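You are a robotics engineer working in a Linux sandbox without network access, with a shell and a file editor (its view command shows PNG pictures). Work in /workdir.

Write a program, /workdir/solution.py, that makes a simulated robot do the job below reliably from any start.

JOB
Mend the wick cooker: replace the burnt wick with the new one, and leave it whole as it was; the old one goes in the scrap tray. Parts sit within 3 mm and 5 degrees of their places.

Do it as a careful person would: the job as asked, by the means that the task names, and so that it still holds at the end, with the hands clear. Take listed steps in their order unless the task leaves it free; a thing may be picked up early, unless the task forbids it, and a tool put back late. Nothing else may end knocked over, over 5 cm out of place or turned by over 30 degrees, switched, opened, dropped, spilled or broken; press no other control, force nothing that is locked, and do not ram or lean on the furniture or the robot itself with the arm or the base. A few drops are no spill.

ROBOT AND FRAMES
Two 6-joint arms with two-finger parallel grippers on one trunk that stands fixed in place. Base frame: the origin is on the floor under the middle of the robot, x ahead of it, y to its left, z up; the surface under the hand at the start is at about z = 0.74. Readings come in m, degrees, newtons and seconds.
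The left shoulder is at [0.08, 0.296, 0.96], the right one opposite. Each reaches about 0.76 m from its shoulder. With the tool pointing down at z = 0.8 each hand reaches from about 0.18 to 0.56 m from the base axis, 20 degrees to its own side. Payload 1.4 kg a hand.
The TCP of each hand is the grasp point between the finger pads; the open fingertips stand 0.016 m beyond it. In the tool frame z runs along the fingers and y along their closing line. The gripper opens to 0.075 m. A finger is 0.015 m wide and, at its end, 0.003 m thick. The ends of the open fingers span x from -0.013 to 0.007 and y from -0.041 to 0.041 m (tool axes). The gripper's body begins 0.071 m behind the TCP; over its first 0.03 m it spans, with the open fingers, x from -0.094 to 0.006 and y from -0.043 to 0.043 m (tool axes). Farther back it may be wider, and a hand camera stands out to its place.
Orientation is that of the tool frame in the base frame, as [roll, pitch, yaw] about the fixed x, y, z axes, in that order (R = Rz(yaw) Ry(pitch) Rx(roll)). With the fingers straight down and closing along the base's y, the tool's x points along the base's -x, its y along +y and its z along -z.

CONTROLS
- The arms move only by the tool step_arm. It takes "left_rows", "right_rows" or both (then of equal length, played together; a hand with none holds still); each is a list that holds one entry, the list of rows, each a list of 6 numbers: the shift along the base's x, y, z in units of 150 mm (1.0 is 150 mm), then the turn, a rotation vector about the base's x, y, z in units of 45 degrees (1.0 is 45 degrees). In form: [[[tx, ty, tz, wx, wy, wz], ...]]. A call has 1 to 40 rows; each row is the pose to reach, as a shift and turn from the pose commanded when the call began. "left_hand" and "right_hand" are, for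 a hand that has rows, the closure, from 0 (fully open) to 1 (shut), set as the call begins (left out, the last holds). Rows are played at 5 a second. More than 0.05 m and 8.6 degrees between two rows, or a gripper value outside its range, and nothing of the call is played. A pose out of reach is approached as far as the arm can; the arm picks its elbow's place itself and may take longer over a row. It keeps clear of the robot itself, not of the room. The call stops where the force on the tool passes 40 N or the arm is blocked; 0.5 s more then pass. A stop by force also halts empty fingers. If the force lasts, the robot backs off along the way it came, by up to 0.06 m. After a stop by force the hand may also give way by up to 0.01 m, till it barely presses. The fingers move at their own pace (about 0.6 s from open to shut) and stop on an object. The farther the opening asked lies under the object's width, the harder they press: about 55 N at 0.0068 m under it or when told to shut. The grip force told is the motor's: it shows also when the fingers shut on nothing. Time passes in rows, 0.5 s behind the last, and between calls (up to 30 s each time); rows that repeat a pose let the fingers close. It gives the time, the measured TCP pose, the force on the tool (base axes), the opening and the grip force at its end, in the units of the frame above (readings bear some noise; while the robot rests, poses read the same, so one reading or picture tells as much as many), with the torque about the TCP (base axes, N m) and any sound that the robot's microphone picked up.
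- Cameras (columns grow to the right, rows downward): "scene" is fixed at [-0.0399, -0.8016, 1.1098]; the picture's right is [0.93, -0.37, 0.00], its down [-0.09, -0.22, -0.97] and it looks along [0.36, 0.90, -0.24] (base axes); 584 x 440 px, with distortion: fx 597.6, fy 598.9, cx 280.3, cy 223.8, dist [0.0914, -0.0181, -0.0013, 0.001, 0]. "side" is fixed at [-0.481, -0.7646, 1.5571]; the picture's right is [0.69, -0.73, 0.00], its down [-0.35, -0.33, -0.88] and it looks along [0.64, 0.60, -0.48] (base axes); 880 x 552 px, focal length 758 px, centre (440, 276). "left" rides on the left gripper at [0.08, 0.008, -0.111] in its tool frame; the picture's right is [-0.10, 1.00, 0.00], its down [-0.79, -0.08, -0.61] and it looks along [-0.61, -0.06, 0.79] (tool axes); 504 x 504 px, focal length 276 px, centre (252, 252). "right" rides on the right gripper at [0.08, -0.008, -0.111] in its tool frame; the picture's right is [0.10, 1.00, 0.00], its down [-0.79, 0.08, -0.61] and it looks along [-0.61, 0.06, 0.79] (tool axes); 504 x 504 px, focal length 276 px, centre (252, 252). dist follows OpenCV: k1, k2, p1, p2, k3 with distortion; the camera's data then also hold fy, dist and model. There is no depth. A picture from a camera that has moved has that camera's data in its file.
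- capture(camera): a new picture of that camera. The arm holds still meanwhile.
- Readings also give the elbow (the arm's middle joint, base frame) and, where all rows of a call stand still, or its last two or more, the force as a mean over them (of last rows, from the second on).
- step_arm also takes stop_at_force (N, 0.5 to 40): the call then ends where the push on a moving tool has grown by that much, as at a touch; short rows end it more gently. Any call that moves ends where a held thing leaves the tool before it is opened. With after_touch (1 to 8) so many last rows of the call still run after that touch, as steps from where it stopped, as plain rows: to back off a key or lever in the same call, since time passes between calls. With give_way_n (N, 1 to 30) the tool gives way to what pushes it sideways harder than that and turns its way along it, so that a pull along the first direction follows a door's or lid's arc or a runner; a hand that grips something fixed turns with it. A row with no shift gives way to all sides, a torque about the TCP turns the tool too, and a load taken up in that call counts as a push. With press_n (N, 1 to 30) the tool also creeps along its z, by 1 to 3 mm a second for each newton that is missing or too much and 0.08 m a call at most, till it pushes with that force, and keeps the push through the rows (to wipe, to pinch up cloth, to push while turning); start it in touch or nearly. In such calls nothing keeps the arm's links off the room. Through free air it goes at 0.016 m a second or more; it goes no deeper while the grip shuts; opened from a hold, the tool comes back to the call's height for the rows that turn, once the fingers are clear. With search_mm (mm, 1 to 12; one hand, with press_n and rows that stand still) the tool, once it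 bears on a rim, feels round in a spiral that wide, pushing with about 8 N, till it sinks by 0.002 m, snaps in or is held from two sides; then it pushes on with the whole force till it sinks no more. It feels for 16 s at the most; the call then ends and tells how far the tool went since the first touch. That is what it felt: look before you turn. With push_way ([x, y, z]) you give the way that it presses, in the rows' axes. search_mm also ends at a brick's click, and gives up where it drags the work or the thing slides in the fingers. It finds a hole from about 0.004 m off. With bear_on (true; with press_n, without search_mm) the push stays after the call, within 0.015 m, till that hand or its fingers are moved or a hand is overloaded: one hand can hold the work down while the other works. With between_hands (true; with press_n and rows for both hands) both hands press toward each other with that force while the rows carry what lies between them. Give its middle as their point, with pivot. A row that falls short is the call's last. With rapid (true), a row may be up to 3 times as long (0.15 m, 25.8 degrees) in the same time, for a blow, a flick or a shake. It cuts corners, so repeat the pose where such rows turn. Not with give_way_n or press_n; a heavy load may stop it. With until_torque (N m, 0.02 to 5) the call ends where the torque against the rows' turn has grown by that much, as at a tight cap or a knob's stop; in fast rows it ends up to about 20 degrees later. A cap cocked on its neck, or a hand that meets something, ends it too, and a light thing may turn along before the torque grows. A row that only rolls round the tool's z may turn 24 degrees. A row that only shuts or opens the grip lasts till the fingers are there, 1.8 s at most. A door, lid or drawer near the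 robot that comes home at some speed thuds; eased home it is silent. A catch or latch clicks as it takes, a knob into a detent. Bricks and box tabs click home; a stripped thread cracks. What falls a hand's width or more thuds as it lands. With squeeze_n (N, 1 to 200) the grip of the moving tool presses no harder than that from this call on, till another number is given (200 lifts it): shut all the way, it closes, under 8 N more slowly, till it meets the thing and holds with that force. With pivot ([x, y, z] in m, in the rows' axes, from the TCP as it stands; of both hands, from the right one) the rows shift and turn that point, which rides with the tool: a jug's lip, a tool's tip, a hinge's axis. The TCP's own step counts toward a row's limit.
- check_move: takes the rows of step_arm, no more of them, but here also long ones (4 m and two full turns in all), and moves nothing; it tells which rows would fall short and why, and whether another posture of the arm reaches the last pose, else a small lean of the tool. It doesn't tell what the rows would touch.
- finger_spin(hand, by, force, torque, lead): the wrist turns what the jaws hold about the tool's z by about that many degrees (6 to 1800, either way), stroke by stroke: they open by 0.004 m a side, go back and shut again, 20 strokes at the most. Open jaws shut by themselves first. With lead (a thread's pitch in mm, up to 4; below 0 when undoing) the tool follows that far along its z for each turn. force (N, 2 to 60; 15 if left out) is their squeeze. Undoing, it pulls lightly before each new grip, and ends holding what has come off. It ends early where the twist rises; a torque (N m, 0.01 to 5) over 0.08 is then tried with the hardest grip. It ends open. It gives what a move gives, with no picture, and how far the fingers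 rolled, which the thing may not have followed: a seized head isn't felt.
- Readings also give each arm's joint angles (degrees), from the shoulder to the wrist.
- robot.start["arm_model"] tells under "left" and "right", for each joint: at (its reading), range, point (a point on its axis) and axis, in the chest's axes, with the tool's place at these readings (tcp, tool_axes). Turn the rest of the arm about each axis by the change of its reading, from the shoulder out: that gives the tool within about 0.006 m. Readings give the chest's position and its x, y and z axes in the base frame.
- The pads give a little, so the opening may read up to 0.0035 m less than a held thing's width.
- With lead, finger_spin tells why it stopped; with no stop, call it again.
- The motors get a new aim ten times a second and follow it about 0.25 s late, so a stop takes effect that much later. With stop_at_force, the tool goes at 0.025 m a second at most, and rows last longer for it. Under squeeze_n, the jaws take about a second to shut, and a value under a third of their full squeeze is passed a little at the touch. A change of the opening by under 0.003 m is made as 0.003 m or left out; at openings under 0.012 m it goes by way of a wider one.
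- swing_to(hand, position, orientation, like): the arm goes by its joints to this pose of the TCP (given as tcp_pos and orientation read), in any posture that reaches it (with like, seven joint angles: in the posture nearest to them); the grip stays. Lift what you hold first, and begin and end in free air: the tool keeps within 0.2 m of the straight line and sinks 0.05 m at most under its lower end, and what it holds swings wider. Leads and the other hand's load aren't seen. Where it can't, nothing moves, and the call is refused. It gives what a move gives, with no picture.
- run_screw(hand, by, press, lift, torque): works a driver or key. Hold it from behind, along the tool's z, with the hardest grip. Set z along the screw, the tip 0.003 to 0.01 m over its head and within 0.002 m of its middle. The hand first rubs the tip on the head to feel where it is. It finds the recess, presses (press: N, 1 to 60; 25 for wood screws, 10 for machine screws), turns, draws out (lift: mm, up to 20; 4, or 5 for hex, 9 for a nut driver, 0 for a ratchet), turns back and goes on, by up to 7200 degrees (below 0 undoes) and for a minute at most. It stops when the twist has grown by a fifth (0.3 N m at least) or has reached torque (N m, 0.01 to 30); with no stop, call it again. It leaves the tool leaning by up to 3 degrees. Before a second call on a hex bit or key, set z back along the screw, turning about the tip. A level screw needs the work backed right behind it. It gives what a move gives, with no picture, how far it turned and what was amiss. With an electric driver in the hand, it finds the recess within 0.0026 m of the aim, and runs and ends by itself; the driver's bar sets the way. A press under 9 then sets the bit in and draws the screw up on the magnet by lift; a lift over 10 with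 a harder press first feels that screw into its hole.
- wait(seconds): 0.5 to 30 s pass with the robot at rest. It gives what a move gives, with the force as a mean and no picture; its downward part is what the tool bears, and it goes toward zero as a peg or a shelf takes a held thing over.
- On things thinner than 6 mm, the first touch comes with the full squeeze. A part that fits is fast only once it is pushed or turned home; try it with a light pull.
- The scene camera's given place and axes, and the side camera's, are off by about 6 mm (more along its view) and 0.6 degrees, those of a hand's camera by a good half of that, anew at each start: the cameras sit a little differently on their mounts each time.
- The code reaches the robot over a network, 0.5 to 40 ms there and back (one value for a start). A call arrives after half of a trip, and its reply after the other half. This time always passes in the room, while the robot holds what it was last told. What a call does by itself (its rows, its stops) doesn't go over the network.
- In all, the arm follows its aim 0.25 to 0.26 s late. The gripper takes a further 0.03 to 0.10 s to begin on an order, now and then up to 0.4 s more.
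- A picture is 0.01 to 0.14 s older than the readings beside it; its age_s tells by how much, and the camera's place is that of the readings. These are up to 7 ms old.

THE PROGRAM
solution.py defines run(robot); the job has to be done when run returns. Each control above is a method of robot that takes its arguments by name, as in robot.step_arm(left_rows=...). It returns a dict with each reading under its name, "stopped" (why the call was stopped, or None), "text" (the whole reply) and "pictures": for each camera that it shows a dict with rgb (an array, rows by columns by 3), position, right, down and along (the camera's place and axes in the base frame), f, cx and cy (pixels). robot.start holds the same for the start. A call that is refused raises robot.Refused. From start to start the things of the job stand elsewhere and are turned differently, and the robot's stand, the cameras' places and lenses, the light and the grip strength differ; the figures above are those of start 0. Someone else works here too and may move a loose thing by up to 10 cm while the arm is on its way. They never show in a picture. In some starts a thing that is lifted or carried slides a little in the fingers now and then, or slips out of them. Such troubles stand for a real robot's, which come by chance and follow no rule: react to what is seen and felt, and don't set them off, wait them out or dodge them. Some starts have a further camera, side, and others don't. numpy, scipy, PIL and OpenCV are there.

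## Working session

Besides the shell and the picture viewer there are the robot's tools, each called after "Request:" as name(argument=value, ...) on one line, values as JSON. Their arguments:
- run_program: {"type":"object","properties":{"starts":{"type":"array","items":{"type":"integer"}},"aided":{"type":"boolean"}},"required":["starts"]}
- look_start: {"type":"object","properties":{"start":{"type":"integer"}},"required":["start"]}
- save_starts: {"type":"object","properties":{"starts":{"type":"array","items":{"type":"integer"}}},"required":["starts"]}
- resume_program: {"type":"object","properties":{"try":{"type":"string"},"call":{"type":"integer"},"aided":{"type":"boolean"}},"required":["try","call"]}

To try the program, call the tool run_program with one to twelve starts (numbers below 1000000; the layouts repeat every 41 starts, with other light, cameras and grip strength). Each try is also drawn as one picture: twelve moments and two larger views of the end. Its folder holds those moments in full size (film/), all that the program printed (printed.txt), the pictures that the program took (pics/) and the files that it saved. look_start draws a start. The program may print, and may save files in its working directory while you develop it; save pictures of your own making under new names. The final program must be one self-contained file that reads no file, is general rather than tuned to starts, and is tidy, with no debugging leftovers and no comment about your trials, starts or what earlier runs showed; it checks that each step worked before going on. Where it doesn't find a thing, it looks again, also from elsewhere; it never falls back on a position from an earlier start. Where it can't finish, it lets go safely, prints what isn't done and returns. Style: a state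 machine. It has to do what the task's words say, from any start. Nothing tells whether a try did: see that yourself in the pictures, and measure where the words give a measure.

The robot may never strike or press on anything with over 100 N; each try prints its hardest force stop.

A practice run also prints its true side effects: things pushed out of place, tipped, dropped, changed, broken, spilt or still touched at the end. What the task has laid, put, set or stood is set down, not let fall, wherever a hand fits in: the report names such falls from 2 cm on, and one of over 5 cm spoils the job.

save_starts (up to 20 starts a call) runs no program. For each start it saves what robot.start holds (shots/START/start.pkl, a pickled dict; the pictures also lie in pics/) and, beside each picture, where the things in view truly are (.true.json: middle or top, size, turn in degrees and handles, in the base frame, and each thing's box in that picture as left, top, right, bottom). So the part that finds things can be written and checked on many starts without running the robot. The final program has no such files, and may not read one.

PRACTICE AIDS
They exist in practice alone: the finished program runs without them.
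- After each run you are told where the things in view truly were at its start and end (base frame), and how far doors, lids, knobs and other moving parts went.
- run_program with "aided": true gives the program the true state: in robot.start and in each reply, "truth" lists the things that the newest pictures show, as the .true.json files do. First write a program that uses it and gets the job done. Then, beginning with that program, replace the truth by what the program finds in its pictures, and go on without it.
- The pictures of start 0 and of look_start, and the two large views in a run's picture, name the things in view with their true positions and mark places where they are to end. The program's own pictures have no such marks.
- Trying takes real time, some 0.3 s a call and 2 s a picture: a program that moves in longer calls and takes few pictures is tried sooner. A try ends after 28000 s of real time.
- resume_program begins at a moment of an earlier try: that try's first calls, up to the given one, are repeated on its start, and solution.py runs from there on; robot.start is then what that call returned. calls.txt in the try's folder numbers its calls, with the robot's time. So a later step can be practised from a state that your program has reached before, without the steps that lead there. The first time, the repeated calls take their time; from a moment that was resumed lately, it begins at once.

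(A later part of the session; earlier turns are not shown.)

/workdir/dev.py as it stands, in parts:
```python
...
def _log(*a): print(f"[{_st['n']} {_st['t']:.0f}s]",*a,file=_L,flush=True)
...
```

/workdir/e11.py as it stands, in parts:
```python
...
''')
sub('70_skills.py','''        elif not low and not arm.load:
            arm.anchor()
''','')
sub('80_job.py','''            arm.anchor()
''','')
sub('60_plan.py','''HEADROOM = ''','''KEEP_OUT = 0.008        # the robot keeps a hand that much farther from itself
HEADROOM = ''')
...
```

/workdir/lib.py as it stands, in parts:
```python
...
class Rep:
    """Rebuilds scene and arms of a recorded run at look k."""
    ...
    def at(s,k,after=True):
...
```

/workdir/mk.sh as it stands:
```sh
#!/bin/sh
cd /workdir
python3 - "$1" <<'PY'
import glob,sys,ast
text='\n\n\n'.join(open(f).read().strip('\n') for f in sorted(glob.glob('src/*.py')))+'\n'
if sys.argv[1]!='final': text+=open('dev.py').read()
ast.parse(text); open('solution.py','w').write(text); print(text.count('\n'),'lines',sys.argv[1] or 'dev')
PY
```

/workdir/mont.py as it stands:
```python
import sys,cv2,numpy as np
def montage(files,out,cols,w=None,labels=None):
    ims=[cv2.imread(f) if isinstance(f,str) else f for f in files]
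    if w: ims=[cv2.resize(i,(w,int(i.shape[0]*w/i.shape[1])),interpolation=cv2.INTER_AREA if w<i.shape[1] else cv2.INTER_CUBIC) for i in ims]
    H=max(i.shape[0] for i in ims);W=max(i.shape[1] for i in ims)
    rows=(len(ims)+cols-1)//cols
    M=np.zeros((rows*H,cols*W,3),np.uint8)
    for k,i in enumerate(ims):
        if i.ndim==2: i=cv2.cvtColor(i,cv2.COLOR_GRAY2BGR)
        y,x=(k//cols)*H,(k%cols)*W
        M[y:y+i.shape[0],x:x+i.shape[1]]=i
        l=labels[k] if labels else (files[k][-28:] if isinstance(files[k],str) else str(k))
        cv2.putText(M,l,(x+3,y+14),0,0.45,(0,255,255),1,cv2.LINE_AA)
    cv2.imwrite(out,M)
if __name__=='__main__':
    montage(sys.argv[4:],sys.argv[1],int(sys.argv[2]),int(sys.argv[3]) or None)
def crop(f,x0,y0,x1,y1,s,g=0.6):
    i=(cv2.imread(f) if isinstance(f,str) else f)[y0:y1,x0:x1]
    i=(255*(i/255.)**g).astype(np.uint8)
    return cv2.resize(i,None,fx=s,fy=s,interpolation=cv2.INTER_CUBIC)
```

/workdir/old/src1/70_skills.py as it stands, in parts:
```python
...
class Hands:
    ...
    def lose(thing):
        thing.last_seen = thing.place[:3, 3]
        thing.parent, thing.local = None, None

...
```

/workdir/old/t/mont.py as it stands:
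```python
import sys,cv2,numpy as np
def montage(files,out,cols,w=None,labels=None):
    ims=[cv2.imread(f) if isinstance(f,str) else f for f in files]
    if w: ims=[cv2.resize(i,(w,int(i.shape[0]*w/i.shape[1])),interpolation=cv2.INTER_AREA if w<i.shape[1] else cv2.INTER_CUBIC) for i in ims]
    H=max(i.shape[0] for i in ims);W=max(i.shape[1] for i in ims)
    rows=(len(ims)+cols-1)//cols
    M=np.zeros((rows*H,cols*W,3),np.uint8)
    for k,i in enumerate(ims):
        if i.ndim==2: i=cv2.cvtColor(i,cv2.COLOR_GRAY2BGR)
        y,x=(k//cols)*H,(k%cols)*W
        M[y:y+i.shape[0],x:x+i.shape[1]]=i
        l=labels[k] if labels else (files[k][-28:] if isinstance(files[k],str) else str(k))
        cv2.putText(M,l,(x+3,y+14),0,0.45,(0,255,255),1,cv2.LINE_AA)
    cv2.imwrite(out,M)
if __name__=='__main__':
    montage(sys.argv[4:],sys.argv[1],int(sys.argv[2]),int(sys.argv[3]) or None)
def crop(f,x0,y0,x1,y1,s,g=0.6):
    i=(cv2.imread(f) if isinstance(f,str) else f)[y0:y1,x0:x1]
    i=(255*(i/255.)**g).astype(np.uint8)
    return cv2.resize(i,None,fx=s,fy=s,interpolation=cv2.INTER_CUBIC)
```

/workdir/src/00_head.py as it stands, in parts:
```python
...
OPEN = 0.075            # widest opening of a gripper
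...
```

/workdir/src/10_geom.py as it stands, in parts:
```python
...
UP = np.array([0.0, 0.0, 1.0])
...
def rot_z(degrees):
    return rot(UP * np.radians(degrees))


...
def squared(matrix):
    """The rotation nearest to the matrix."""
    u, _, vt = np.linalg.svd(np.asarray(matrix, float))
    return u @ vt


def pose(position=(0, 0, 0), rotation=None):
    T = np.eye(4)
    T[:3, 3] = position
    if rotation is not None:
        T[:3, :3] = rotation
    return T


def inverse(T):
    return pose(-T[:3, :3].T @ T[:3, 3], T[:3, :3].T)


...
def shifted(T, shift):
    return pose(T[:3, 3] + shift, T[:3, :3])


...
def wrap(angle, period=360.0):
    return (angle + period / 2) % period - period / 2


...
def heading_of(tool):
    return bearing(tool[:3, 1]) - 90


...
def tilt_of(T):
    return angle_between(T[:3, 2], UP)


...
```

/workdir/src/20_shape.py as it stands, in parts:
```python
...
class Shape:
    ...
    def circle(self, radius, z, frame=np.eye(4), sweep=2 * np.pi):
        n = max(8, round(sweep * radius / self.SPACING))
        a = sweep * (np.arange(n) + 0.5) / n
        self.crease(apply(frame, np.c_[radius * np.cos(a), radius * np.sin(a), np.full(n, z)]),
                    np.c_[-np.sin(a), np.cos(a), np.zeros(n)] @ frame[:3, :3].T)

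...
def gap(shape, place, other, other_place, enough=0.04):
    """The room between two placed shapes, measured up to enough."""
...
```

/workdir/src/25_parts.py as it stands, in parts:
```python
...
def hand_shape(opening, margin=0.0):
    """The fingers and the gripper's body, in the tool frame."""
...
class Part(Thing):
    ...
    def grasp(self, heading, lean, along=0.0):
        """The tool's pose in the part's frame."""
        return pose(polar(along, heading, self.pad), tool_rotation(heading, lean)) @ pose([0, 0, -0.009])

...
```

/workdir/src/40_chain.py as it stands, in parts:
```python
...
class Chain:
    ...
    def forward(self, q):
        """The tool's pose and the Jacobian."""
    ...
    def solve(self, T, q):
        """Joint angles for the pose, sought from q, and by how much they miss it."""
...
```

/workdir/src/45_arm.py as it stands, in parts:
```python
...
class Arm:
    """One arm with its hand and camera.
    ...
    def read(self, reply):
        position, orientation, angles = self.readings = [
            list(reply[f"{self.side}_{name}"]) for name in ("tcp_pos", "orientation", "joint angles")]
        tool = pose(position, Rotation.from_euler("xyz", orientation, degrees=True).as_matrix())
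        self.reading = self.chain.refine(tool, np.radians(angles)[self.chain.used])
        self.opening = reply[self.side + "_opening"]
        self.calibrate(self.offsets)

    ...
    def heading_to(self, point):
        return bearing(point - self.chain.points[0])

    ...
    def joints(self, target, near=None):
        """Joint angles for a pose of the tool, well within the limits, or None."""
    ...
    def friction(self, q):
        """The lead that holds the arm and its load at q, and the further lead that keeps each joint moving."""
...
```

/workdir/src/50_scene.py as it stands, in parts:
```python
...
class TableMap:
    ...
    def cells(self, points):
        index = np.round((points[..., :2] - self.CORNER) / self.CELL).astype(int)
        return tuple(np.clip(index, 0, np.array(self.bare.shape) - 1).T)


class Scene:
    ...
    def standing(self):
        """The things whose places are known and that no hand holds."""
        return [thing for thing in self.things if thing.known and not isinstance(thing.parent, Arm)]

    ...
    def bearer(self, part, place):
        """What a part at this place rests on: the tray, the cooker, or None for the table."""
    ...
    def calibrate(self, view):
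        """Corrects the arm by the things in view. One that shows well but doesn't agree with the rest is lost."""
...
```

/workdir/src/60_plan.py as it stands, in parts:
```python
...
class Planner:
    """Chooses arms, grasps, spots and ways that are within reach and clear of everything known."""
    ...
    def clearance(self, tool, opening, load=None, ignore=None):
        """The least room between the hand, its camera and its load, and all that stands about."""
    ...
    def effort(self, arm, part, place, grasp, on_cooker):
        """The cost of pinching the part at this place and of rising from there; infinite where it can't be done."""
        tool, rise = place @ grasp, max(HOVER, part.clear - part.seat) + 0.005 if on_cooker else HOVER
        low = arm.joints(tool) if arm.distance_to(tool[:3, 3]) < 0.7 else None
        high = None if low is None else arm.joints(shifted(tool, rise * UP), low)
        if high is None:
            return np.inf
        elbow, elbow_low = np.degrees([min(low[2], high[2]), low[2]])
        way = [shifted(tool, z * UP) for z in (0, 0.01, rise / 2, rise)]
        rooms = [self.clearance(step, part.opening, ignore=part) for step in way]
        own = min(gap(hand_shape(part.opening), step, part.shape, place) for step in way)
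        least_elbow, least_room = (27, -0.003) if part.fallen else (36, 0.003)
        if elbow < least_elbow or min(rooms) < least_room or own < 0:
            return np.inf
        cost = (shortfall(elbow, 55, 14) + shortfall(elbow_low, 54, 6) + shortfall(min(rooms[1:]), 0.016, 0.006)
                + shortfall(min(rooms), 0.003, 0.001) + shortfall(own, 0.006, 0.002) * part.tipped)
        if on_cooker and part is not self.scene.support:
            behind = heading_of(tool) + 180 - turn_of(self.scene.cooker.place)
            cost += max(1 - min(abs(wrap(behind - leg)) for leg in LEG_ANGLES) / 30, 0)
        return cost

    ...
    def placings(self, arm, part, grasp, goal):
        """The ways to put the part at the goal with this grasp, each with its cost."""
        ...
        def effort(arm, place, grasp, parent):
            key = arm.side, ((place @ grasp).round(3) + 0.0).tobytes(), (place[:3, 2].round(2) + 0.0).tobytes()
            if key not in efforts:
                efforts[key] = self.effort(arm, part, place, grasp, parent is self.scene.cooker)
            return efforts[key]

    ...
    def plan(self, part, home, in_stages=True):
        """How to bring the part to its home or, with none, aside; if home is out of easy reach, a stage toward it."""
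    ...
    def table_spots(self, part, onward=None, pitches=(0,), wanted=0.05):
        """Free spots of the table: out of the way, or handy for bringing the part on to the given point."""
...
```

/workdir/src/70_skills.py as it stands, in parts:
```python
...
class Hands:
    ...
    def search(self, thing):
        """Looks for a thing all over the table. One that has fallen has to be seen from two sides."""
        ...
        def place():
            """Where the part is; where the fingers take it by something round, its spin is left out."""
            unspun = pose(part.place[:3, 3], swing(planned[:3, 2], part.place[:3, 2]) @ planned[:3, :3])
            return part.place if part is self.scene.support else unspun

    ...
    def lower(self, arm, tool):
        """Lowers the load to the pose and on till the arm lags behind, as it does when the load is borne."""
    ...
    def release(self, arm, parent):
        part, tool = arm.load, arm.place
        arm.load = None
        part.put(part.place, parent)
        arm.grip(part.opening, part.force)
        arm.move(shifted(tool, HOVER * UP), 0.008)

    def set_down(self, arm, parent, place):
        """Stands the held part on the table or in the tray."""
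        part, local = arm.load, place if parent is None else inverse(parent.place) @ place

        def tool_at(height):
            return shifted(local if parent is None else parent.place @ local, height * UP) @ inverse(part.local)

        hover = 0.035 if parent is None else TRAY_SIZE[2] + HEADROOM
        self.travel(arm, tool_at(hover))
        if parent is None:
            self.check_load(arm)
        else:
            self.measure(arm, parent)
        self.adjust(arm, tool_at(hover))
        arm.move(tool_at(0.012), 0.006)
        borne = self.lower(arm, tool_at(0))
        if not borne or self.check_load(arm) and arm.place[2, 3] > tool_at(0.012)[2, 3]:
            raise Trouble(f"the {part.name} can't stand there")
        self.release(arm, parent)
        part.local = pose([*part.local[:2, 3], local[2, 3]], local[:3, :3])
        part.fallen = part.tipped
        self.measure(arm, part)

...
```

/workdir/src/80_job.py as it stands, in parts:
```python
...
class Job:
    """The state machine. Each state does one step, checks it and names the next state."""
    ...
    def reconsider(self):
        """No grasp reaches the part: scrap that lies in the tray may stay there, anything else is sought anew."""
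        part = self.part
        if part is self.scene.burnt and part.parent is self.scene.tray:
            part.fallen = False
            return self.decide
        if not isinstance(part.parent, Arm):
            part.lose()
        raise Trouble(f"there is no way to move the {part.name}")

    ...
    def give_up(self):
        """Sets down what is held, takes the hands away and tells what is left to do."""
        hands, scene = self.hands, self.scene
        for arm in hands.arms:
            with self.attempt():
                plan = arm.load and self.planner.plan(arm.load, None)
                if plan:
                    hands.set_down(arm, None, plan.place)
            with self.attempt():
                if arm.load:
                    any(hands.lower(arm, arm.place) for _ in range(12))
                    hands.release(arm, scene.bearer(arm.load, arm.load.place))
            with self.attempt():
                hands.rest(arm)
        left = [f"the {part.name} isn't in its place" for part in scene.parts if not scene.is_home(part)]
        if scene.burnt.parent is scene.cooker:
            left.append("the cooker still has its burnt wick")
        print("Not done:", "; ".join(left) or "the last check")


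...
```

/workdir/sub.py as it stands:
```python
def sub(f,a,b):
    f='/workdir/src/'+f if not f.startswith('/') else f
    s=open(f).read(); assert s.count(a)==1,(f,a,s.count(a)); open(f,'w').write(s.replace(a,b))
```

```bash
cd /workdir && cat > t39.py <<'E'
# replays the pictures of a try that has no log
from lib import *
import os
run=sys.argv[1]; d=glob.glob(f'runs/{run}*')[0]
start=Rep(sys.argv[2]).start
pics=[p for p in sorted(glob.glob(d+'/pics/*.png')) if '/000_' not in p]
class R:
    Refused=type('Refused',(Exception,),{})
R.start=start
job=Job(R); sc=job.scene; nominal={}
def cam(p):
    j=json.load(open(p[:-3]+'json')); j['rgb']=np.array(Image.open(p).convert('RGB')); return j
def cpose(j): return pose(j['position'],squared([j[k] for k in('right','down','along')]).T)
for a in job.hands.arms: nominal[a.side]=inverse(a.chain.forward(a.reading)[0])@cpose(cam(f'{d}/pics/000_{a.side}.png'))
def command(a,aims,**o):
    a.reading=aims[-1]-a.friction(aims[-1])[0]-a.offsets; a.calibrate(a.offsets); a.aim=a.reading
    c=o.get(a.side+'_hand')
    if c is not None: a.opening=max(OPEN*(1-c),.0066)
Arm.command=command; Arm.anchor=lambda a:None
op=Arm.picture
def picture(a):
    p=pics.pop(0); j=cam(p); assert a.side in p,(p,a.side)
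    a.reading=a.chain.solve(cpose(j)@inverse(nominal[a.side]),a.reading)[0]; a.calibrate(a.offsets)
    R.capture=staticmethod(lambda camera:{'pictures':{camera:j}})
    print(os.path.basename(p),a.place[:3,3]*1e3, sc.cooker.known and sc.cooker.place[:3,3]*1e3,sc.table.bare.sum())
    return op(a)
Arm.picture=picture
state=job.prepare
while state not in (job.reconsider,job.set_down):
    state=state(); print('->',state.__name__, job.plan and (job.plan.arm.side,round(job.plan.cost,1),job.plan.place[:3,3]))
pl=job.planner; part=sc.support; arm=part.parent
print('local',part.local.round(3),'tilt',tilt_of(part.place))
goals=pl.table_spots(part)(arm)
for g in goals:
    print(round(g.cost,1),g.place[:3,3],[ (round(c,1),round(float(pl.effort(arm,part,p,inverse(part.local),False)),1)) for c,p in pl.placings(arm,part,inverse(part.local),g)][:5])
room=sc.table.room(); print('max room',room.max())
im=np.dstack([sc.table.bare*120+(room+.008>part.radius+.018)*120]*3).astype(np.uint8)
for t in sc.standing():
    c=sc.table.cells(t.place[:3,3]); cv2.circle(im,(int(c[1]),int(c[0])),int(t.radius/.005),(0,0,255),1)
cv2.imwrite('v/a.png',cv2.resize(im[::-1,::-1],None,fx=4,fy=4,interpolation=0))
E
python3 t39.py 029_start354 030_start354
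```

```text
001_left.png [ 308.62  245.61 1028.62] False 0
005_left.png [ 245.77  485.64 1029.29] False 0
006_right.png [ 400.93 -302.82  883.58] False 0
011_right.png [ 243.87 -483.86 1028.67] False 0
-> survey None
015_left.png [ 298.72  211.21 1027.53] False 0
018_left.png [ 210.26   84.18 1029.9 ] [451.91 201.87 740.  ] 7627
021_left.png [ 316.51  366.85 1029.5 ] [451.59 201.95 740.01] 9149
027_right.png [ 259.26 -131.77 1035.07] [453.35 201.92 740.  ] 13856
029_right.png [ 317.15 -278.23 1028.51] [446.29 200.68 739.94] 16688
-> decide None
-> take ('left', np.float64(2.3), array([0.52, 0.45, 0.74]))
035_left.png [461.65 191.44 959.35] [446.29 200.68 739.94] 20223
037_left.png [469.7  193.3  939.85] [453.03 201.92 739.94] 20313
041_left.png [469.81 192.76 902.97] [453.1  202.18 739.96] 20363
043_left.png [469.84 192.56 902.99] [453.1  201.39 739.96] 20743
047_left.png [467.83 193.42 940.92] [453.1  201.39 739.96] 20743
-> decide ('left', np.float64(2.3), array([0.52, 0.45, 0.74]))
-> reconsider None
local [[-0.81 -0.47 -0.34  0.03]
 [-0.5   0.86  0.    0.  ]
 [ 0.29  0.17 -0.94  0.01]
 [ 0.    0.    0.    1.  ]] tilt 0.6920057536074685
1.7 [0.52 0.45 0.74] [(np.float64(1.7), inf), (np.float64(2.0), inf), (np.float64(2.0), inf), (np.float64(3.0), inf), (np.float64(3.0), inf)]
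1.8 [0.38 0.46 0.74] [(np.float64(1.8), inf), (np.float64(2.1), inf), (np.float64(2.1), inf), (np.float64(3.1), inf), (np.float64(3.1), inf)]
1.8 [0.47 0.46 0.74] [(np.float64(1.8), inf), (np.float64(2.1), inf), (np.float64(2.1), inf), (np.float64(3.1), inf), (np.float64(3.1), inf)]
1.8 [0.42 0.48 0.74] [(np.float64(1.8), inf), (np.float64(2.2), inf), (np.float64(2.2), inf), (np.float64(3.1), inf), (np.float64(3.1), inf)]
1.9 [0.5  0.49 0.74] [(np.float64(2.0), inf), (np.float64(2.3), inf), (np.float64(2.3), inf), (np.float64(3.3), inf), (np.float64(3.3), inf)]
2.0 [0.46 0.5  0.74] [(np.float64(2.0), inf), (np.float64(2.4), inf), (np.float64(2.4), inf), (np.float64(3.3), inf), (np.float64(3.3), inf)]
2.1 [0.4  0.5  0.74] [(np.float64(2.1), inf), (np.float64(2.4), inf), (np.float64(2.4), inf), (np.float64(3.4), inf), (np.float64(3.4), inf)]
2.2 [0.42 0.53 0.74] [(np.float64(2.2), inf), (np.float64(2.6), inf), (np.float64(2.6), inf), (np.float64(3.5), inf), (np.float64(3.5), inf)]
max room 0.19476745
```

View /workdir/v/a.png

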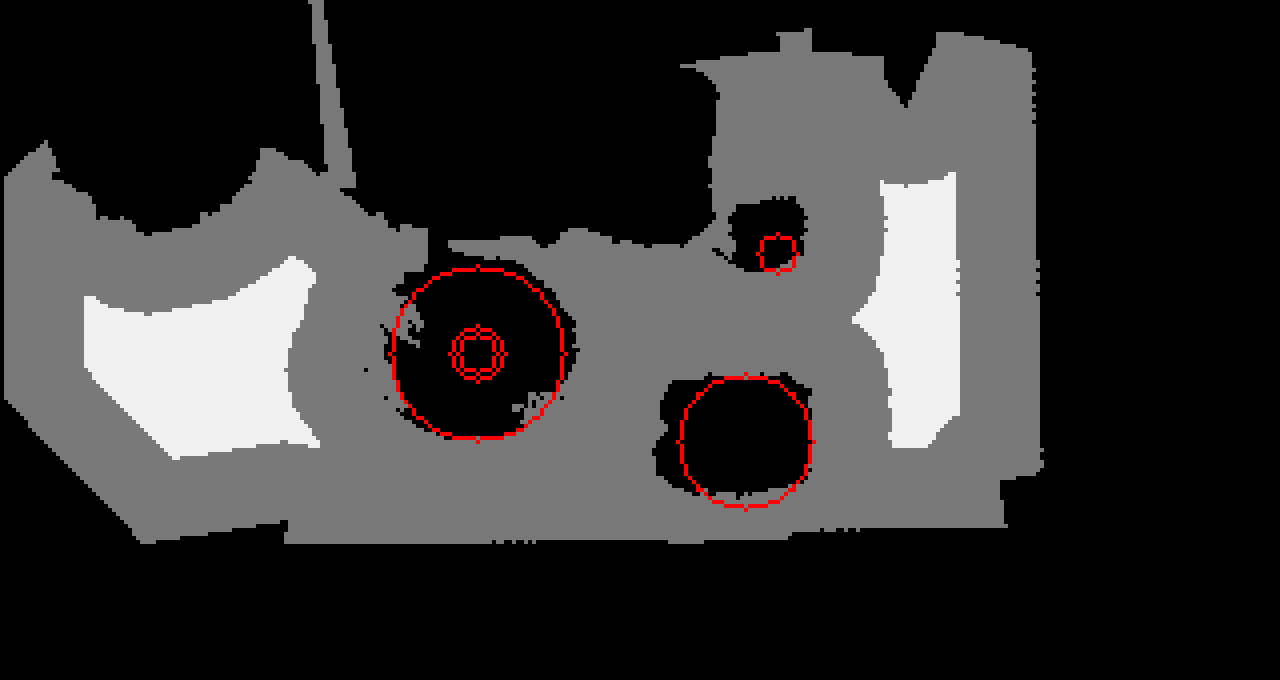

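```bash
cd /workdir && cat >> t39.py <<'E'
g=goals[0]; grasp=inverse(part.local); place=pl.placings(arm,part,grasp,g)[0][1]; tool=place@grasp
way=[shifted(tool,z*UP) for z in (0,.01,.03,.06)]
print('elbow',np.degrees(arm.joints(tool)[2]),'rooms',[round(pl.clearance(s,part.opening,ignore=part),4) for s in way],'own',[round(gap(hand_shape(part.opening),s,part.shape,place),4) for s in way])
print('tcp in part',grasp[:3,3]*1e3,'nominal',part.grasp(heading_of(grasp),20,.022)[:3,3]*1e3)
E
python3 t39.py 029_start354 030_start354 | tail -2
```

```text
elbow 77.46596241867911 rooms [np.float64(0.003), np.float64(0.013), 0.032, 0.032] own [np.float64(0.0094), np.float64(0.0097), np.float64(0.0097), np.float64(0.0265)]
tcp in part [16.47  9.43 23.26] nominal [16.35  9.52 25.46]
```

```bash
cd /workdir && cat > t40.py <<'E'
from lib import *
import re
S=collections.defaultdict(list)
for d in sorted(glob.glob('runs/02[4578]_*')):
    L=open(d+'/log.txt').read().split('\n'); r=Rep(d[5:]); k=None
    for i,l in enumerate(L[:-1]):
        m=re.search(r'LOOK (\d+)',l)
        if m: k=int(m[1])
        m=re.search(r'plan (.*) (left|right) cost ([\d.]+) lean (\S+) swing (\S+) to (.*) \[(.*)\]',l)
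        if not m or not re.search('== (set_down|seat)',L[i+1]): continue
        arm=r.at(k); part=next(p for p in r.scene.parts if p.name==m[1])
        if not isinstance(part.parent,Arm) or part.tipped: continue
        arm=part.parent; grasp=inverse(part.local); at=np.array(m[7].split(),float)/1e3
        turn=wrap(arm.heading_to(at)+float(m[5])-heading_of(grasp))
        place=pose(at,rot_z(turn))
        if m[6]=='cooker' and part.period: place=r.scene.cooker.place@pose(part.seat*UP)
        tool=place@grasp; way=[shifted(tool,z*UP) for z in (0,.01,.03,.06)]
        room=min(r.planner.clearance(s,part.opening,ignore=part) for s in way); own=min(gap(hand_shape(part.opening),s,part.shape,place) for s in way)
        q=arm.joints(tool)
        S[m[1],m[6]].append((room*1e3,own*1e3,np.degrees(q[2]) if q is not None else np.nan,float(m[3])))
for key,v in S.items():
    v=np.array(v); print(key,len(v),*[f'{n} {np.nanpercentile(v[:,j],[0,10,50,100]).round(1)}' for j,n in enumerate(('room','own','elbow','cost'))])
E
timeout 550 python3 t40.py
```

```text
('pan support', 'table') 44 room [ 3.4  4.9  5.9 26.7] own [8.2 9.5 9.7 9.8] elbow [ 77.2  86.4 119.2 136. ] cost [1.7 1.7 1.7 2.3]
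('chimney', 'table') 44 room [13.6 25.4 32.  32. ] own [1.1 2.3 3.1 7.5] elbow [ 60.   63.9  86.6 135.3] cost [1.3 1.4 1.8 2.8]
('burnt wick', 'scrap tray') 46 room [ 6.5 13.4 15.4 20.4] own [9.3 9.4 9.4 9.5] elbow [ 47.9  53.8  70.3 142.8] cost [0.  0.  0.  2.1]
('new wick', 'cooker') 46 room [ 4.4  5.   7.  14.2] own [9.1 9.4 9.4 9.5] elbow [ 55.2  74.3 103.5 132.4] cost [0.  0.1 0.4 4.8]
('chimney', 'cooker') 45 room [25.1 26.  27.  32. ] own [1.3 2.  3.  7.3] elbow [ 72.8  78.4  93.5 123.6] cost [0.  0.  0.3 0.8]
('pan support', 'cooker') 47 room [ 8.4  8.9 10.3 11.8] own [9.  9.5 9.7 9.7] elbow [ 62.9  78.4  92.5 127.5] cost [0.1 0.2 0.5 1.2]
('new wick', 'table') 16 room [12.2 14.3 17.4 19.6] own [9.3 9.3 9.4 9.5] elbow [ 76.3  95.2 108.1 119.4] cost [0.9 1.2 2.2 3.2]
('burnt wick', 'table') 1 room [17.9 17.9 17.9 17.9] own [9.4 9.4 9.4 9.4] elbow [91.5 91.5 91.5 91.5] cost [1.3 1.3 1.3 1.3]
```

```bash
cd /workdir && cat > e12.py <<'E'
from sub import sub
sub('60_plan.py','''        """The cost of pinching the part at this place and of rising from there; infinite where it can't be done."""
''','''        """The cost of pinching the part at this place and of rising from there; infinite where it can't be done.

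        A part that has fallen, or is held and has to be put somewhere, may do with less room."""
''')
sub('60_plan.py','''        least_elbow, least_room = (27, -0.003) if part.fallen else (36, 0.003)
        if elbow < least_elbow or min(rooms) < least_room or own < 0:
''','''        held = part.parent is arm
        least_room = -0.003 if part.fallen or held and not on_cooker else 0.003
        if elbow < (27 if part.fallen else 36) or min(rooms) < least_room or own < (-0.003 if held else 0):
''')
sub('70_skills.py','''    def set_down(self, arm, parent, place):
''','''    def leave(self, arm):
        """Lowers the held part onto whatever is under it, and lets go once it is borne."""
        if any(self.lower(arm, arm.place) for _ in range(12)):
            self.release(arm, self.scene.bearer(arm.load, arm.load.place))

    def set_down(self, arm, parent, place):
''')
sub('80_job.py','''                    any(hands.lower(arm, arm.place) for _ in range(12))
                    hands.release(arm, scene.bearer(arm.load, arm.load.place))
''','''                    hands.leave(arm)
''')
sub('80_job.py','''        """No grasp reaches the part: scrap that lies in the tray may stay there, anything else is sought anew."""
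''','''        """There is no plan for the part: scrap that lies in the tray may stay there, anything else is sought anew.

        A part in the hand is first measured once more; if that doesn't help, it is left where it is."""
''')
sub('80_job.py','''        if not isinstance(part.parent, Arm):
            part.lose()
''','''        if isinstance(part.parent, Arm) and self.visits[self.reconsider, part] > 1:
            self.hands.leave(part.parent)
            part.fallen = True
        if not isinstance(part.parent, Arm):
            part.lose()
''')
E
python3 e12.py && sed -i 's/^while state not in (job.reconsider,job.set_down):/while state not in (job.reconsider,job.set_down):/' t39.py && python3 t39.py 029_start354 030_start354 | grep -- '->' | tail -2
cat >> dev.py <<'E'
_NOPLAN=1
if _NOPLAN:
    _oplan=Planner.plan
    def _plan(pl,part,*a,**k):
        name=_st.setdefault('noplan',['pan support','chimney','burnt wick','new wick'][int(pl.scene.cooker.place[1,3]>.1)+int(pl.scene.cooker.place[1,3]>.19)*2])
        if part.name==name and isinstance(part.parent,Arm) and _st.get('np',0)<2:
            _st['np']=_st.get('np',0)+1; _log('TEST no plan',name); return None
        return _oplan(pl,part,*a,**k)
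    Planner.plan=_plan
E
./mk.sh; awk 'length>120' src/*.py
```

```text
-> decide ('left', np.float64(2.3), array([0.52, 0.45, 0.74]))
-> set_down ('left', np.float64(1.9), array([0.52, 0.45, 0.74]))
2314 lines dev
```

Request:
run_program(starts=[350,356,359])

```text
start 350: the program ran to its end; ended at 483 s after 269 calls; force stops 0; side effects: none; picture: runs/031_start350/film.png
truly, at the start (base frame, m): wick cooker middle [0.367, 0.006, 0.816], turned -93.0 degrees; new wick middle [0.578, 0.115, 0.765], turned -131.0 degrees; burner chimney middle [0.375, 0.006, 0.844], turned -93.0 degrees; pan support middle [0.375, 0.006, 0.897], turned -93.0 degrees; burnt wick middle [0.375, 0.006, 0.82], turned -93.0 degrees; stove scrap top [0.35, -0.23, 0.744], turned -90.0 degrees; scrap tray middle [0.35, -0.23, 0.754], turned -90.0 degrees
truly, at the end (base frame, m): wick cooker middle [0.367, 0.006, 0.816], turned -93.0 degrees; new wick middle [0.374, 0.006, 0.82], turned -134.0 degrees; burner chimney middle [0.375, 0.005, 0.844], turned -93.0 degrees; pan support middle [0.376, 0.005, 0.897], turned -93.0 degrees; burnt wick middle [0.345, -0.23, 0.769], turned -103.0 degrees; stove scrap top [0.35, -0.23, 0.744], turned -90.0 degrees; scrap tray middle [0.35, -0.23, 0.754], turned -90.0 degrees
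reconsider: there is no way to move the pan support
reconsider: there is no way to move the pan support
The cooker has its new wick and is whole again; the burnt wick is in the scrap tray.
calls 269 looks 78 robot s 482.8 real s 601 cpu 40

start 356: the program ran to its end; ended at 486 s after 261 calls; force stops 0; side effects: none; picture: runs/031_start356/film.png
truly, at the start (base frame, m): wick cooker middle [0.344, 0.127, 0.816], turned -49.0 degrees; new wick middle [0.475, -0.167, 0.765], turned 81.0 degrees; burner chimney middle [0.349, 0.132, 0.844], turned -49.0 degrees; pan support middle [0.35, 0.133, 0.897], turned -49.0 degrees; burnt wick middle [0.349, 0.132, 0.82], turned -49.0 degrees; stove scrap top [0.3, -0.18, 0.744], turned -90.0 degrees; scrap tray middle [0.3, -0.18, 0.754], turned -90.0 degrees
truly, at the end (base frame, m): wick cooker middle [0.344, 0.127, 0.816], turned -49.0 degrees; new wick middle [0.35, 0.133, 0.82], turned 119.0 degrees; burner chimney middle [0.348, 0.133, 0.844], turned -49.0 degrees; pan support middle [0.349, 0.133, 0.897], turned -49.0 degrees; burnt wick middle [0.301, -0.18, 0.769], turned -62.0 degrees; stove scrap top [0.3, -0.18, 0.744], turned -90.0 degrees; scrap tray middle [0.3, -0.18, 0.754], turned -90.0 degrees
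reconsider: there is no way to move the chimney
reconsider: there is no way to move the chimney
The cooker has its new wick and is whole again; the burnt wick is in the scrap tray.
calls 261 looks 78 robot s 486.1 real s 599 cpu 42

start 359: the program ran to its end; ended at 500 s after 281 calls; force stops 0; side effects: none; picture: runs/031_start359/film.png
truly, at the start (base frame, m): wick cooker middle [0.466, 0.261, 0.816], turned -39.0 degrees; new wick middle [0.547, 0.009, 0.765], turned -40.0 degrees; burner chimney middle [0.471, 0.267, 0.844], turned -39.0 degrees; pan support middle [0.471, 0.267, 0.897], turned -39.0 degrees; burnt wick middle [0.471, 0.267, 0.82], turned -39.0 degrees; stove scrap top [0.4, -0.13, 0.744], turned -90.0 degrees; scrap tray middle [0.4, -0.13, 0.754], turned -90.0 degrees
truly, at the end (base frame, m): wick cooker middle [0.466, 0.261, 0.816], turned -39.0 degrees; new wick middle [0.47, 0.267, 0.82], turned -17.0 degrees; burner chimney middle [0.469, 0.267, 0.844], turned -39.0 degrees; pan support middle [0.47, 0.267, 0.897], turned -39.0 degrees; burnt wick middle [0.402, -0.128, 0.769], turned -106.0 degrees; stove scrap top [0.4, -0.13, 0.744], turned -90.0 degrees
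reconsider: there is no way to move the new wick
reconsider: there is no way to move the new wick
take: the left arm stopped in row 7 (left hand): the held thing left the tool; the commanded pose is now the measured one
The cooker has its new wick and is whole again; the burnt wick is in the scrap tray.
calls 281 looks 83 robot s 499.7 real s 606 cpu 30
```

```bash
cd /workdir && sed -i 's/^_NOPLAN=1/_NOPLAN=0/' dev.py && cat > t41.py <<'E'
import re,glob,collections,numpy as np
Q=collections.defaultdict(list); T=collections.Counter(); G=collections.defaultdict(list); M=[]
for d in sorted(glob.glob('runs/02[4578]_*')+glob.glob('runs/03[01]_*')):
    step='survey'
    for l in open(d+'/log.txt'):
        m=re.search(r'== (\w+)',l)
        if m: step=m[1]
        if '   fit ' in l:
            for n,q,rest in re.findall(r'(cooker|scrap tray|pan support|chimney|burnt wick|new wick) q([\d.]+)([^|]*)',l):
                Q[n,step,'held' if re.search(r'REL|\] z',rest) else 'stand'].append((float(q),d[5:]))
        m=re.search(r'TROUBLE (.*)',l)
        if m: T[re.sub(r'row \d+','row',m[1])[:70]]+=1
        m=re.search(r'nofit (\[.*?\]) (\[.*\])',l)
        if m: T['nofit '+step+m[1]]+=1
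        m=re.search(r'mount ([\d.]+)',l)
        if m: M.append(float(m[1]))
for k,v in sorted(Q.items()):
    q=np.array([a for a,_ in v])
    if q.min()<.56: print(k,len(q),np.percentile(q,[0,2,10,50]).round(2),min(v)[1])
for k,v in T.most_common(): print(v,k)
M=np.array(M).reshape(-1,2).max(1); print('mount',np.percentile(M,[0,5,50]))
E
python3 t41.py
```

```text
('burnt wick', 'pick', 'held') 102 [0.5  0.51 0.55 0.62] 025_start310
('burnt wick', 'pick', 'stand') 157 [0.52 0.57 0.62 0.69] 028_start338
('burnt wick', 'recover', 'held') 2 [0.48 0.48 0.49 0.52] 028_start340
('burnt wick', 'search', 'stand') 5 [0.54 0.55 0.58 0.79] 025_start312
('burnt wick', 'set_down', 'held') 100 [0.46 0.46 0.5  0.61] 024_start297
('chimney', 'inspect', 'stand') 48 [0.55 0.57 0.61 0.66] 028_start343
('cooker', 'search', 'stand') 24 [0.46 0.46 0.52 0.7 ] 031_start350
('cooker', 'survey', 'stand') 177 [0.49 0.53 0.58 0.66] 025_start307
('new wick', 'pick', 'held') 143 [0.54 0.6  0.63 0.73] 028_start338
('new wick', 'set_down', 'held') 32 [0.52 0.56 0.6  0.66] 028_start338
('new wick', 'survey', 'stand') 180 [0.52 0.54 0.57 0.66] 024_start296
('pan support', 'pick', 'stand') 306 [0.49 0.59 0.66 0.73] 024_start295
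10 the left arm stopped in row (left hand): the held thing left the tool;
7 nofit pick['new wick']
7 the new wick isn't where it was
4 the right arm stopped in row (right hand): the held thing left the too
3 nofit pick['chimney']
3 the chimney isn't where it was
2 the pan support has been moved
2 nofit pick['pan support']
2 the pan support isn't where it was
2 there is no way to move the pan support
2 there is no way to move the chimney
2 there is no way to move the new wick
1 nofit search['cooker']
1 the chimney has been moved
1 nofit survey['new wick']
1 the right arm can't reach far enough
1 the burnt wick can't stand there
1 there is no way to move the burnt wick
mount [0.64 0.69 0.76]
```

```bash
cd /workdir && ./mk.sh final && grep -c -i '_log\|pickle\|open(\|truth\|_NOPLAN\|_DROPS' solution.py; cp solution.py old/final_032.py
```

```text
2217 lines final
0
```

Request:
run_program(starts=[361,362,363,364,365,366,367,368,369,370,371,372])

```text
start 361: the program ran to its end; ended at 446 s after 259 calls; force stops 0; side effects: none; picture: runs/032_start361/film.png
truly, at the start (base frame, m): wick cooker middle [0.456, 0.198, 0.816], turned -77.0 degrees; new wick middle [0.576, -0.063, 0.765], turned 178.0 degrees; burner chimney middle [0.463, 0.199, 0.844], turned -77.0 degrees; pan support middle [0.464, 0.199, 0.897], turned -77.0 degrees; burnt wick middle [0.463, 0.199, 0.82], turned -77.0 degrees; stove scrap top [0.4, -0.08, 0.744], turned -90.0 degrees; scrap tray middle [0.4, -0.08, 0.754], turned -90.0 degrees
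truly, at the end (base frame, m): wick cooker middle [0.456, 0.198, 0.816], turned -77.0 degrees; new wick middle [0.463, 0.199, 0.82], turned -132.0 degrees; burner chimney middle [0.463, 0.199, 0.844], turned -77.0 degrees; pan support middle [0.463, 0.199, 0.897], turned -77.0 degrees; burnt wick middle [0.398, -0.082, 0.769], turned -109.0 degrees; stove scrap top [0.4, -0.08, 0.744], turned -90.0 degrees
The cooker has its new wick and is whole again; the burnt wick is in the scrap tray.

start 362: the program ran to its end; ended at 403 s after 222 calls; force stops 0; side effects: none; picture: runs/032_start362/film.png
truly, at the start (base frame, m): wick cooker middle [0.419, 0.101, 0.816], turned -53.0 degrees; new wick middle [0.489, -0.197, 0.765], turned -175.0 degrees; burner chimney middle [0.425, 0.106, 0.844], turned -53.0 degrees; pan support middle [0.426, 0.106, 0.897], turned -53.0 degrees; burnt wick middle [0.425, 0.106, 0.82], turned -53.0 degrees; stove scrap top [0.35, -0.23, 0.744], turned -90.0 degrees; scrap tray middle [0.35, -0.23, 0.754], turned -90.0 degrees
truly, at the end (base frame, m): wick cooker middle [0.419, 0.101, 0.816], turned -53.0 degrees; new wick middle [0.426, 0.106, 0.82], turned -125.0 degrees; burner chimney middle [0.425, 0.106, 0.844], turned -53.0 degrees; pan support middle [0.427, 0.107, 0.897], turned -53.0 degrees; burnt wick middle [0.354, -0.23, 0.769], turned -88.0 degrees; stove scrap top [0.35, -0.23, 0.744], turned -90.0 degrees; scrap tray middle [0.35, -0.23, 0.754], turned -90.0 degrees
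The cooker has its new wick and is whole again; the burnt wick is in the scrap tray.

start 363: the program ran to its end; ended at 374 s after 217 calls; force stops 0; side effects: none; picture: runs/032_start363/film.png
truly, at the start (base frame, m): wick cooker middle [0.461, 0.146, 0.816], turned -131.0 degrees; new wick middle [0.458, -0.086, 0.765], turned 24.0 degrees; burner chimney middle [0.467, 0.141, 0.844], turned -131.0 degrees; pan support middle [0.467, 0.14, 0.897], turned -131.0 degrees; burnt wick middle [0.467, 0.141, 0.82], turned -131.0 degrees; stove scrap top [0.35, -0.23, 0.744], turned -90.0 degrees; scrap tray middle [0.35, -0.23, 0.754], turned -90.0 degrees
truly, at the end (base frame, m): wick cooker middle [0.461, 0.146, 0.816], turned -131.0 degrees; new wick middle [0.466, 0.14, 0.82], turned 42.0 degrees; burner chimney middle [0.468, 0.141, 0.844], turned -130.0 degrees; pan support middle [0.467, 0.14, 0.897], turned -130.0 degrees; burnt wick middle [0.352, -0.218, 0.769], turned 171.0 degrees; stove scrap top [0.35, -0.23, 0.744], turned -90.0 degrees; scrap tray middle [0.35, -0.23, 0.754], turned -90.0 degrees
The cooker has its new wick and is whole again; the burnt wick is in the scrap tray.

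start 364: the program ran to its end; ended at 398 s after 219 calls; force stops 0; side effects: none; picture: runs/032_start364/film.png
truly, at the start (base frame, m): wick cooker middle [0.291, 0.105, 0.816], turned -65.0 degrees; new wick middle [0.403, -0.134, 0.765], turned -130.0 degrees; burner chimney middle [0.298, 0.108, 0.844], turned -65.0 degrees; pan support middle [0.299, 0.108, 0.897], turned -65.0 degrees; burnt wick middle [0.298, 0.108, 0.82], turned -65.0 degrees; stove scrap top [0.25, -0.13, 0.744], turned -90.0 degrees; scrap tray middle [0.25, -0.13, 0.754], turned -90.0 degrees; cooker leaflet middle [0.655, 0.082, 0.873], turned -95.0 degrees
truly, at the end (base frame, m): wick cooker middle [0.291, 0.105, 0.816], turned -65.0 degrees; new wick middle [0.299, 0.108, 0.82], turned -95.0 degrees; burner chimney middle [0.297, 0.109, 0.844], turned -65.0 degrees; pan support middle [0.298, 0.109, 0.897], turned -65.0 degrees; burnt wick middle [0.249, -0.129, 0.769], turned -92.0 degrees; stove scrap top [0.25, -0.13, 0.744], turned -90.0 degrees
The cooker has its new wick and is whole again; the burnt wick is in the scrap tray.

start 365: the program ran to its end; ended at 434 s after 257 calls; force stops 0; side effects: none; picture: runs/032_start365/film.png
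truly, at the start (base frame, m): wick cooker middle [0.457, 0.141, 0.816], turned -114.0 degrees; new wick middle [0.585, -0.071, 0.765], turned 145.0 degrees; burner chimney middle [0.464, 0.138, 0.844], turned -114.0 degrees; pan support middle [0.464, 0.138, 0.897], turned -114.0 degrees; burnt wick middle [0.464, 0.138, 0.82], turned -114.0 degrees; stove scrap top [0.4, -0.18, 0.744], turned -90.0 degrees; scrap tray middle [0.4, -0.18, 0.754], turned -90.0 degrees
truly, at the end (base frame, m): wick cooker middle [0.457, 0.141, 0.816], turned -114.0 degrees; new wick middle [0.463, 0.139, 0.82], turned -156.0 degrees; burner chimney middle [0.463, 0.139, 0.844], turned -114.0 degrees; pan support middle [0.464, 0.138, 0.897], turned -114.0 degrees; burnt wick middle [0.398, -0.18, 0.769], turned -167.0 degrees; stove scrap top [0.4, -0.18, 0.744], turned -90.0 degrees; scrap tray middle [0.4, -0.18, 0.754], turned -90.0 degrees
The cooker has its new wick and is whole again; the burnt wick is in the scrap tray.

start 366: the program ran to its end; ended at 320 s after 168 calls; force stops 0; side effects: none; picture: runs/032_start366/film.png
truly, at the start (base frame, m): wick cooker middle [0.319, 0.188, 0.816], turned -133.0 degrees; new wick middle [0.45, -0.008, 0.765], turned -115.0 degrees; burner chimney middle [0.324, 0.183, 0.844], turned -133.0 degrees; pan support middle [0.325, 0.183, 0.897], turned -133.0 degrees; burnt wick middle [0.324, 0.183, 0.82], turned -133.0 degrees; stove scrap top [0.25, -0.08, 0.744], turned -90.0 degrees; scrap tray middle [0.25, -0.08, 0.754], turned -90.0 degrees; cooker leaflet middle [0.637, 0.077, 0.873], turned -89.0 degrees
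truly, at the end (base frame, m): wick cooker middle [0.319, 0.188, 0.816], turned -133.0 degrees; new wick middle [0.324, 0.184, 0.82], turned -100.0 degrees; burner chimney middle [0.647, 0.355, 0.779], turned -97.0 degrees; pan support middle [0.407, 0.417, 0.757], turned -71.0 degrees; burnt wick middle [0.25, -0.078, 0.769], turned 168.0 degrees; stove scrap top [0.25, -0.08, 0.744], turned -90.0 degrees
fit: the left arm stopped in row 6 (left hand): the held thing left the tool; the commanded pose is now the measured one
reconsider: there is no way to move the chimney
reconsider: there is no way to move the chimney
reconsider: there is no way to move the chimney
reconsider: there is no way to move the chimney
Not done: the pan support isn't in its place; the chimney isn't in its place

start 367: the program ran to its end; ended at 410 s after 225 calls; force stops 0; side effects: none; picture: runs/032_start367/film.png
truly, at the start (base frame, m): wick cooker middle [0.427, -0.023, 0.816], turned -163.0 degrees; new wick middle [0.355, -0.256, 0.765], turned -132.0 degrees; burner chimney middle [0.429, -0.03, 0.844], turned -163.0 degrees; pan support middle [0.429, -0.03, 0.897], turned -163.0 degrees; burnt wick middle [0.429, -0.03, 0.82], turned -163.0 degrees; stove scrap top [0.247, -0.368, 0.744], turned 166.0 degrees; scrap tray middle [0.247, -0.368, 0.754], turned 166.0 degrees; cooker leaflet middle [0.6, -0.352, 0.873], turned -128.0 degrees
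truly, at the end (base frame, m): wick cooker middle [0.427, -0.023, 0.816], turned -163.0 degrees; new wick middle [0.429, -0.029, 0.82], turned -124.0 degrees; burner chimney middle [0.43, -0.029, 0.844], turned -163.0 degrees; pan support middle [0.429, -0.03, 0.897], turned -163.0 degrees; burnt wick middle [0.262, -0.372, 0.769], turned 118.0 degrees; stove scrap top [0.247, -0.368, 0.744], turned 166.0 degrees; scrap tray middle [0.247, -0.368, 0.754], turned 166.0 degrees; cooker leaflet middle [0.6, -0.352, 0.873], turned -128.0 degrees
The cooker has its new wick and is whole again; the burnt wick is in the scrap tray.

start 368: the program ran to its end; ended at 412 s after 238 calls; force stops 0; side effects: none; picture: runs/032_start368/film.png
truly, at the start (base frame, m): wick cooker middle [0.419, 0.114, 0.816], turned -98.0 degrees; new wick middle [0.583, -0.104, 0.765], turned -137.0 degrees; burner chimney middle [0.426, 0.113, 0.844], turned -98.0 degrees; pan support middle [0.427, 0.113, 0.897], turned -98.0 degrees; burnt wick middle [0.426, 0.113, 0.82], turned -98.0 degrees; stove scrap top [0.35, -0.13, 0.744], turned -90.0 degrees; scrap tray middle [0.35, -0.13, 0.754], turned -90.0 degrees
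truly, at the end (base frame, m): wick cooker middle [0.419, 0.114, 0.816], turned -98.0 degrees; new wick middle [0.427, 0.113, 0.82], turned -133.0 degrees; burner chimney middle [0.425, 0.113, 0.844], turned -98.0 degrees; pan support middle [0.427, 0.113, 0.897], turned -98.0 degrees; burnt wick middle [0.347, -0.131, 0.769], turned -127.0 degrees; stove scrap top [0.35, -0.13, 0.744], turned -90.0 degrees
The cooker has its new wick and is whole again; the burnt wick is in the scrap tray.

start 369: the program ran to its end; ended at 608 s after 367 calls; force stops 0; side effects: none; picture: runs/032_start369/film.png
truly, at the start (base frame, m): wick cooker middle [0.351, 0.197, 0.816], turned -120.0 degrees; new wick middle [0.327, 0.008, 0.765], turned -27.0 degrees; burner chimney middle [0.358, 0.193, 0.844], turned -120.0 degrees; pan support middle [0.358, 0.192, 0.897], turned -120.0 degrees; burnt wick middle [0.358, 0.193, 0.82], turned -120.0 degrees; stove scrap top [0.25, -0.13, 0.744], turned -90.0 degrees; scrap tray middle [0.25, -0.13, 0.754], turned -90.0 degrees; cooker leaflet middle [0.627, 0.169, 0.873], turned -94.0 degrees
truly, at the end (base frame, m): wick cooker middle [0.351, 0.197, 0.816], turned -120.0 degrees; new wick middle [0.358, 0.193, 0.82], turned 22.0 degrees; burner chimney middle [0.357, 0.193, 0.844], turned -120.0 degrees; pan support middle [0.359, 0.192, 0.897], turned -120.0 degrees; burnt wick middle [0.244, -0.132, 0.769], turned 148.0 degrees; stove scrap top [0.25, -0.13, 0.744], turned -90.0 degrees
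set_down: the burnt wick can't stand there
set_down: the burnt wick can't stand there
set_down: the burnt wick can't stand there
set_down: the burnt wick can't stand there
set_down: the burnt wick can't stand there
set_down: the burnt wick can't stand there
set_down: the burnt wick can't stand there
set_down: the burnt wick can't stand there
fit: the pan support doesn't enter its seat
The cooker has its new wick and is whole again; the burnt wick is in the scrap tray.

start 370: the program ran to its end; ended at 375 s after 217 calls; force stops 0; side effects: none; picture: runs/032_start370/film.png
truly, at the start (base frame, m): wick cooker middle [0.455, 0.27, 0.816], turned -126.0 degrees; new wick middle [0.551, 0.068, 0.765], turned 54.0 degrees; burner chimney middle [0.461, 0.266, 0.844], turned -126.0 degrees; pan support middle [0.462, 0.265, 0.897], turned -126.0 degrees; burnt wick middle [0.461, 0.266, 0.82], turned -126.0 degrees; stove scrap top [0.4, -0.08, 0.744], turned -90.0 degrees; scrap tray middle [0.4, -0.08, 0.754], turned -90.0 degrees
truly, at the end (base frame, m): wick cooker middle [0.455, 0.27, 0.816], turned -126.0 degrees; new wick middle [0.461, 0.266, 0.82], turned 74.0 degrees; burner chimney middle [0.46, 0.266, 0.844], turned -126.0 degrees; pan support middle [0.461, 0.265, 0.897], turned -125.0 degrees; burnt wick middle [0.401, -0.08, 0.769], turned -169.0 degrees; stove scrap top [0.4, -0.08, 0.744], turned -90.0 degrees
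The cooker has its new wick and is whole again; the burnt wick is in the scrap tray.

start 371: the program ran to its end; ended at 373 s after 222 calls; force stops 0; side effects: none; picture: runs/032_start371/film.png
truly, at the start (base frame, m): wick cooker middle [0.51, 0.355, 0.816], turned -156.0 degrees; new wick middle [0.526, 0.109, 0.765], turned -12.0 degrees; burner chimney middle [0.513, 0.348, 0.844], turned -156.0 degrees; pan support middle [0.513, 0.347, 0.897], turned -156.0 degrees; burnt wick middle [0.513, 0.348, 0.82], turned -156.0 degrees; stove scrap top [0.4, -0.03, 0.744], turned -90.0 degrees; scrap tray middle [0.4, -0.03, 0.754], turned -90.0 degrees
truly, at the end (base frame, m): wick cooker middle [0.51, 0.355, 0.816], turned -156.0 degrees; new wick middle [0.513, 0.348, 0.82], turned 36.0 degrees; burner chimney middle [0.513, 0.348, 0.844], turned -156.0 degrees; pan support middle [0.513, 0.347, 0.897], turned -156.0 degrees; burnt wick middle [0.397, -0.029, 0.769], turned 131.0 degrees; stove scrap top [0.4, -0.03, 0.744], turned -90.0 degrees
The cooker has its new wick and is whole again; the burnt wick is in the scrap tray.

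start 372: the program ran to its end; ended at 412 s after 230 calls; force stops 0; side effects: none; picture: runs/032_start372/film.png
truly, at the start (base frame, m): wick cooker middle [0.461, 0.144, 0.816], turned -123.0 degrees; new wick middle [0.555, -0.217, 0.765], turned -53.0 degrees; burner chimney middle [0.468, 0.14, 0.844], turned -123.0 degrees; pan support middle [0.468, 0.14, 0.897], turned -123.0 degrees; burnt wick middle [0.468, 0.14, 0.82], turned -123.0 degrees; stove scrap top [0.4, -0.18, 0.744], turned -90.0 degrees; scrap tray middle [0.4, -0.18, 0.754], turned -90.0 degrees
truly, at the end (base frame, m): wick cooker middle [0.461, 0.144, 0.816], turned -123.0 degrees; new wick middle [0.468, 0.14, 0.82], turned 23.0 degrees; burner chimney middle [0.469, 0.141, 0.844], turned -123.0 degrees; pan support middle [0.468, 0.14, 0.897], turned -122.0 degrees; burnt wick middle [0.401, -0.181, 0.769], turned -176.0 degrees; stove scrap top [0.4, -0.18, 0.744], turned -90.0 degrees; scrap tray middle [0.4, -0.18, 0.754], turned -90.0 degrees
The cooker has its new wick and is whole again; the burnt wick is in the scrap tray.
```

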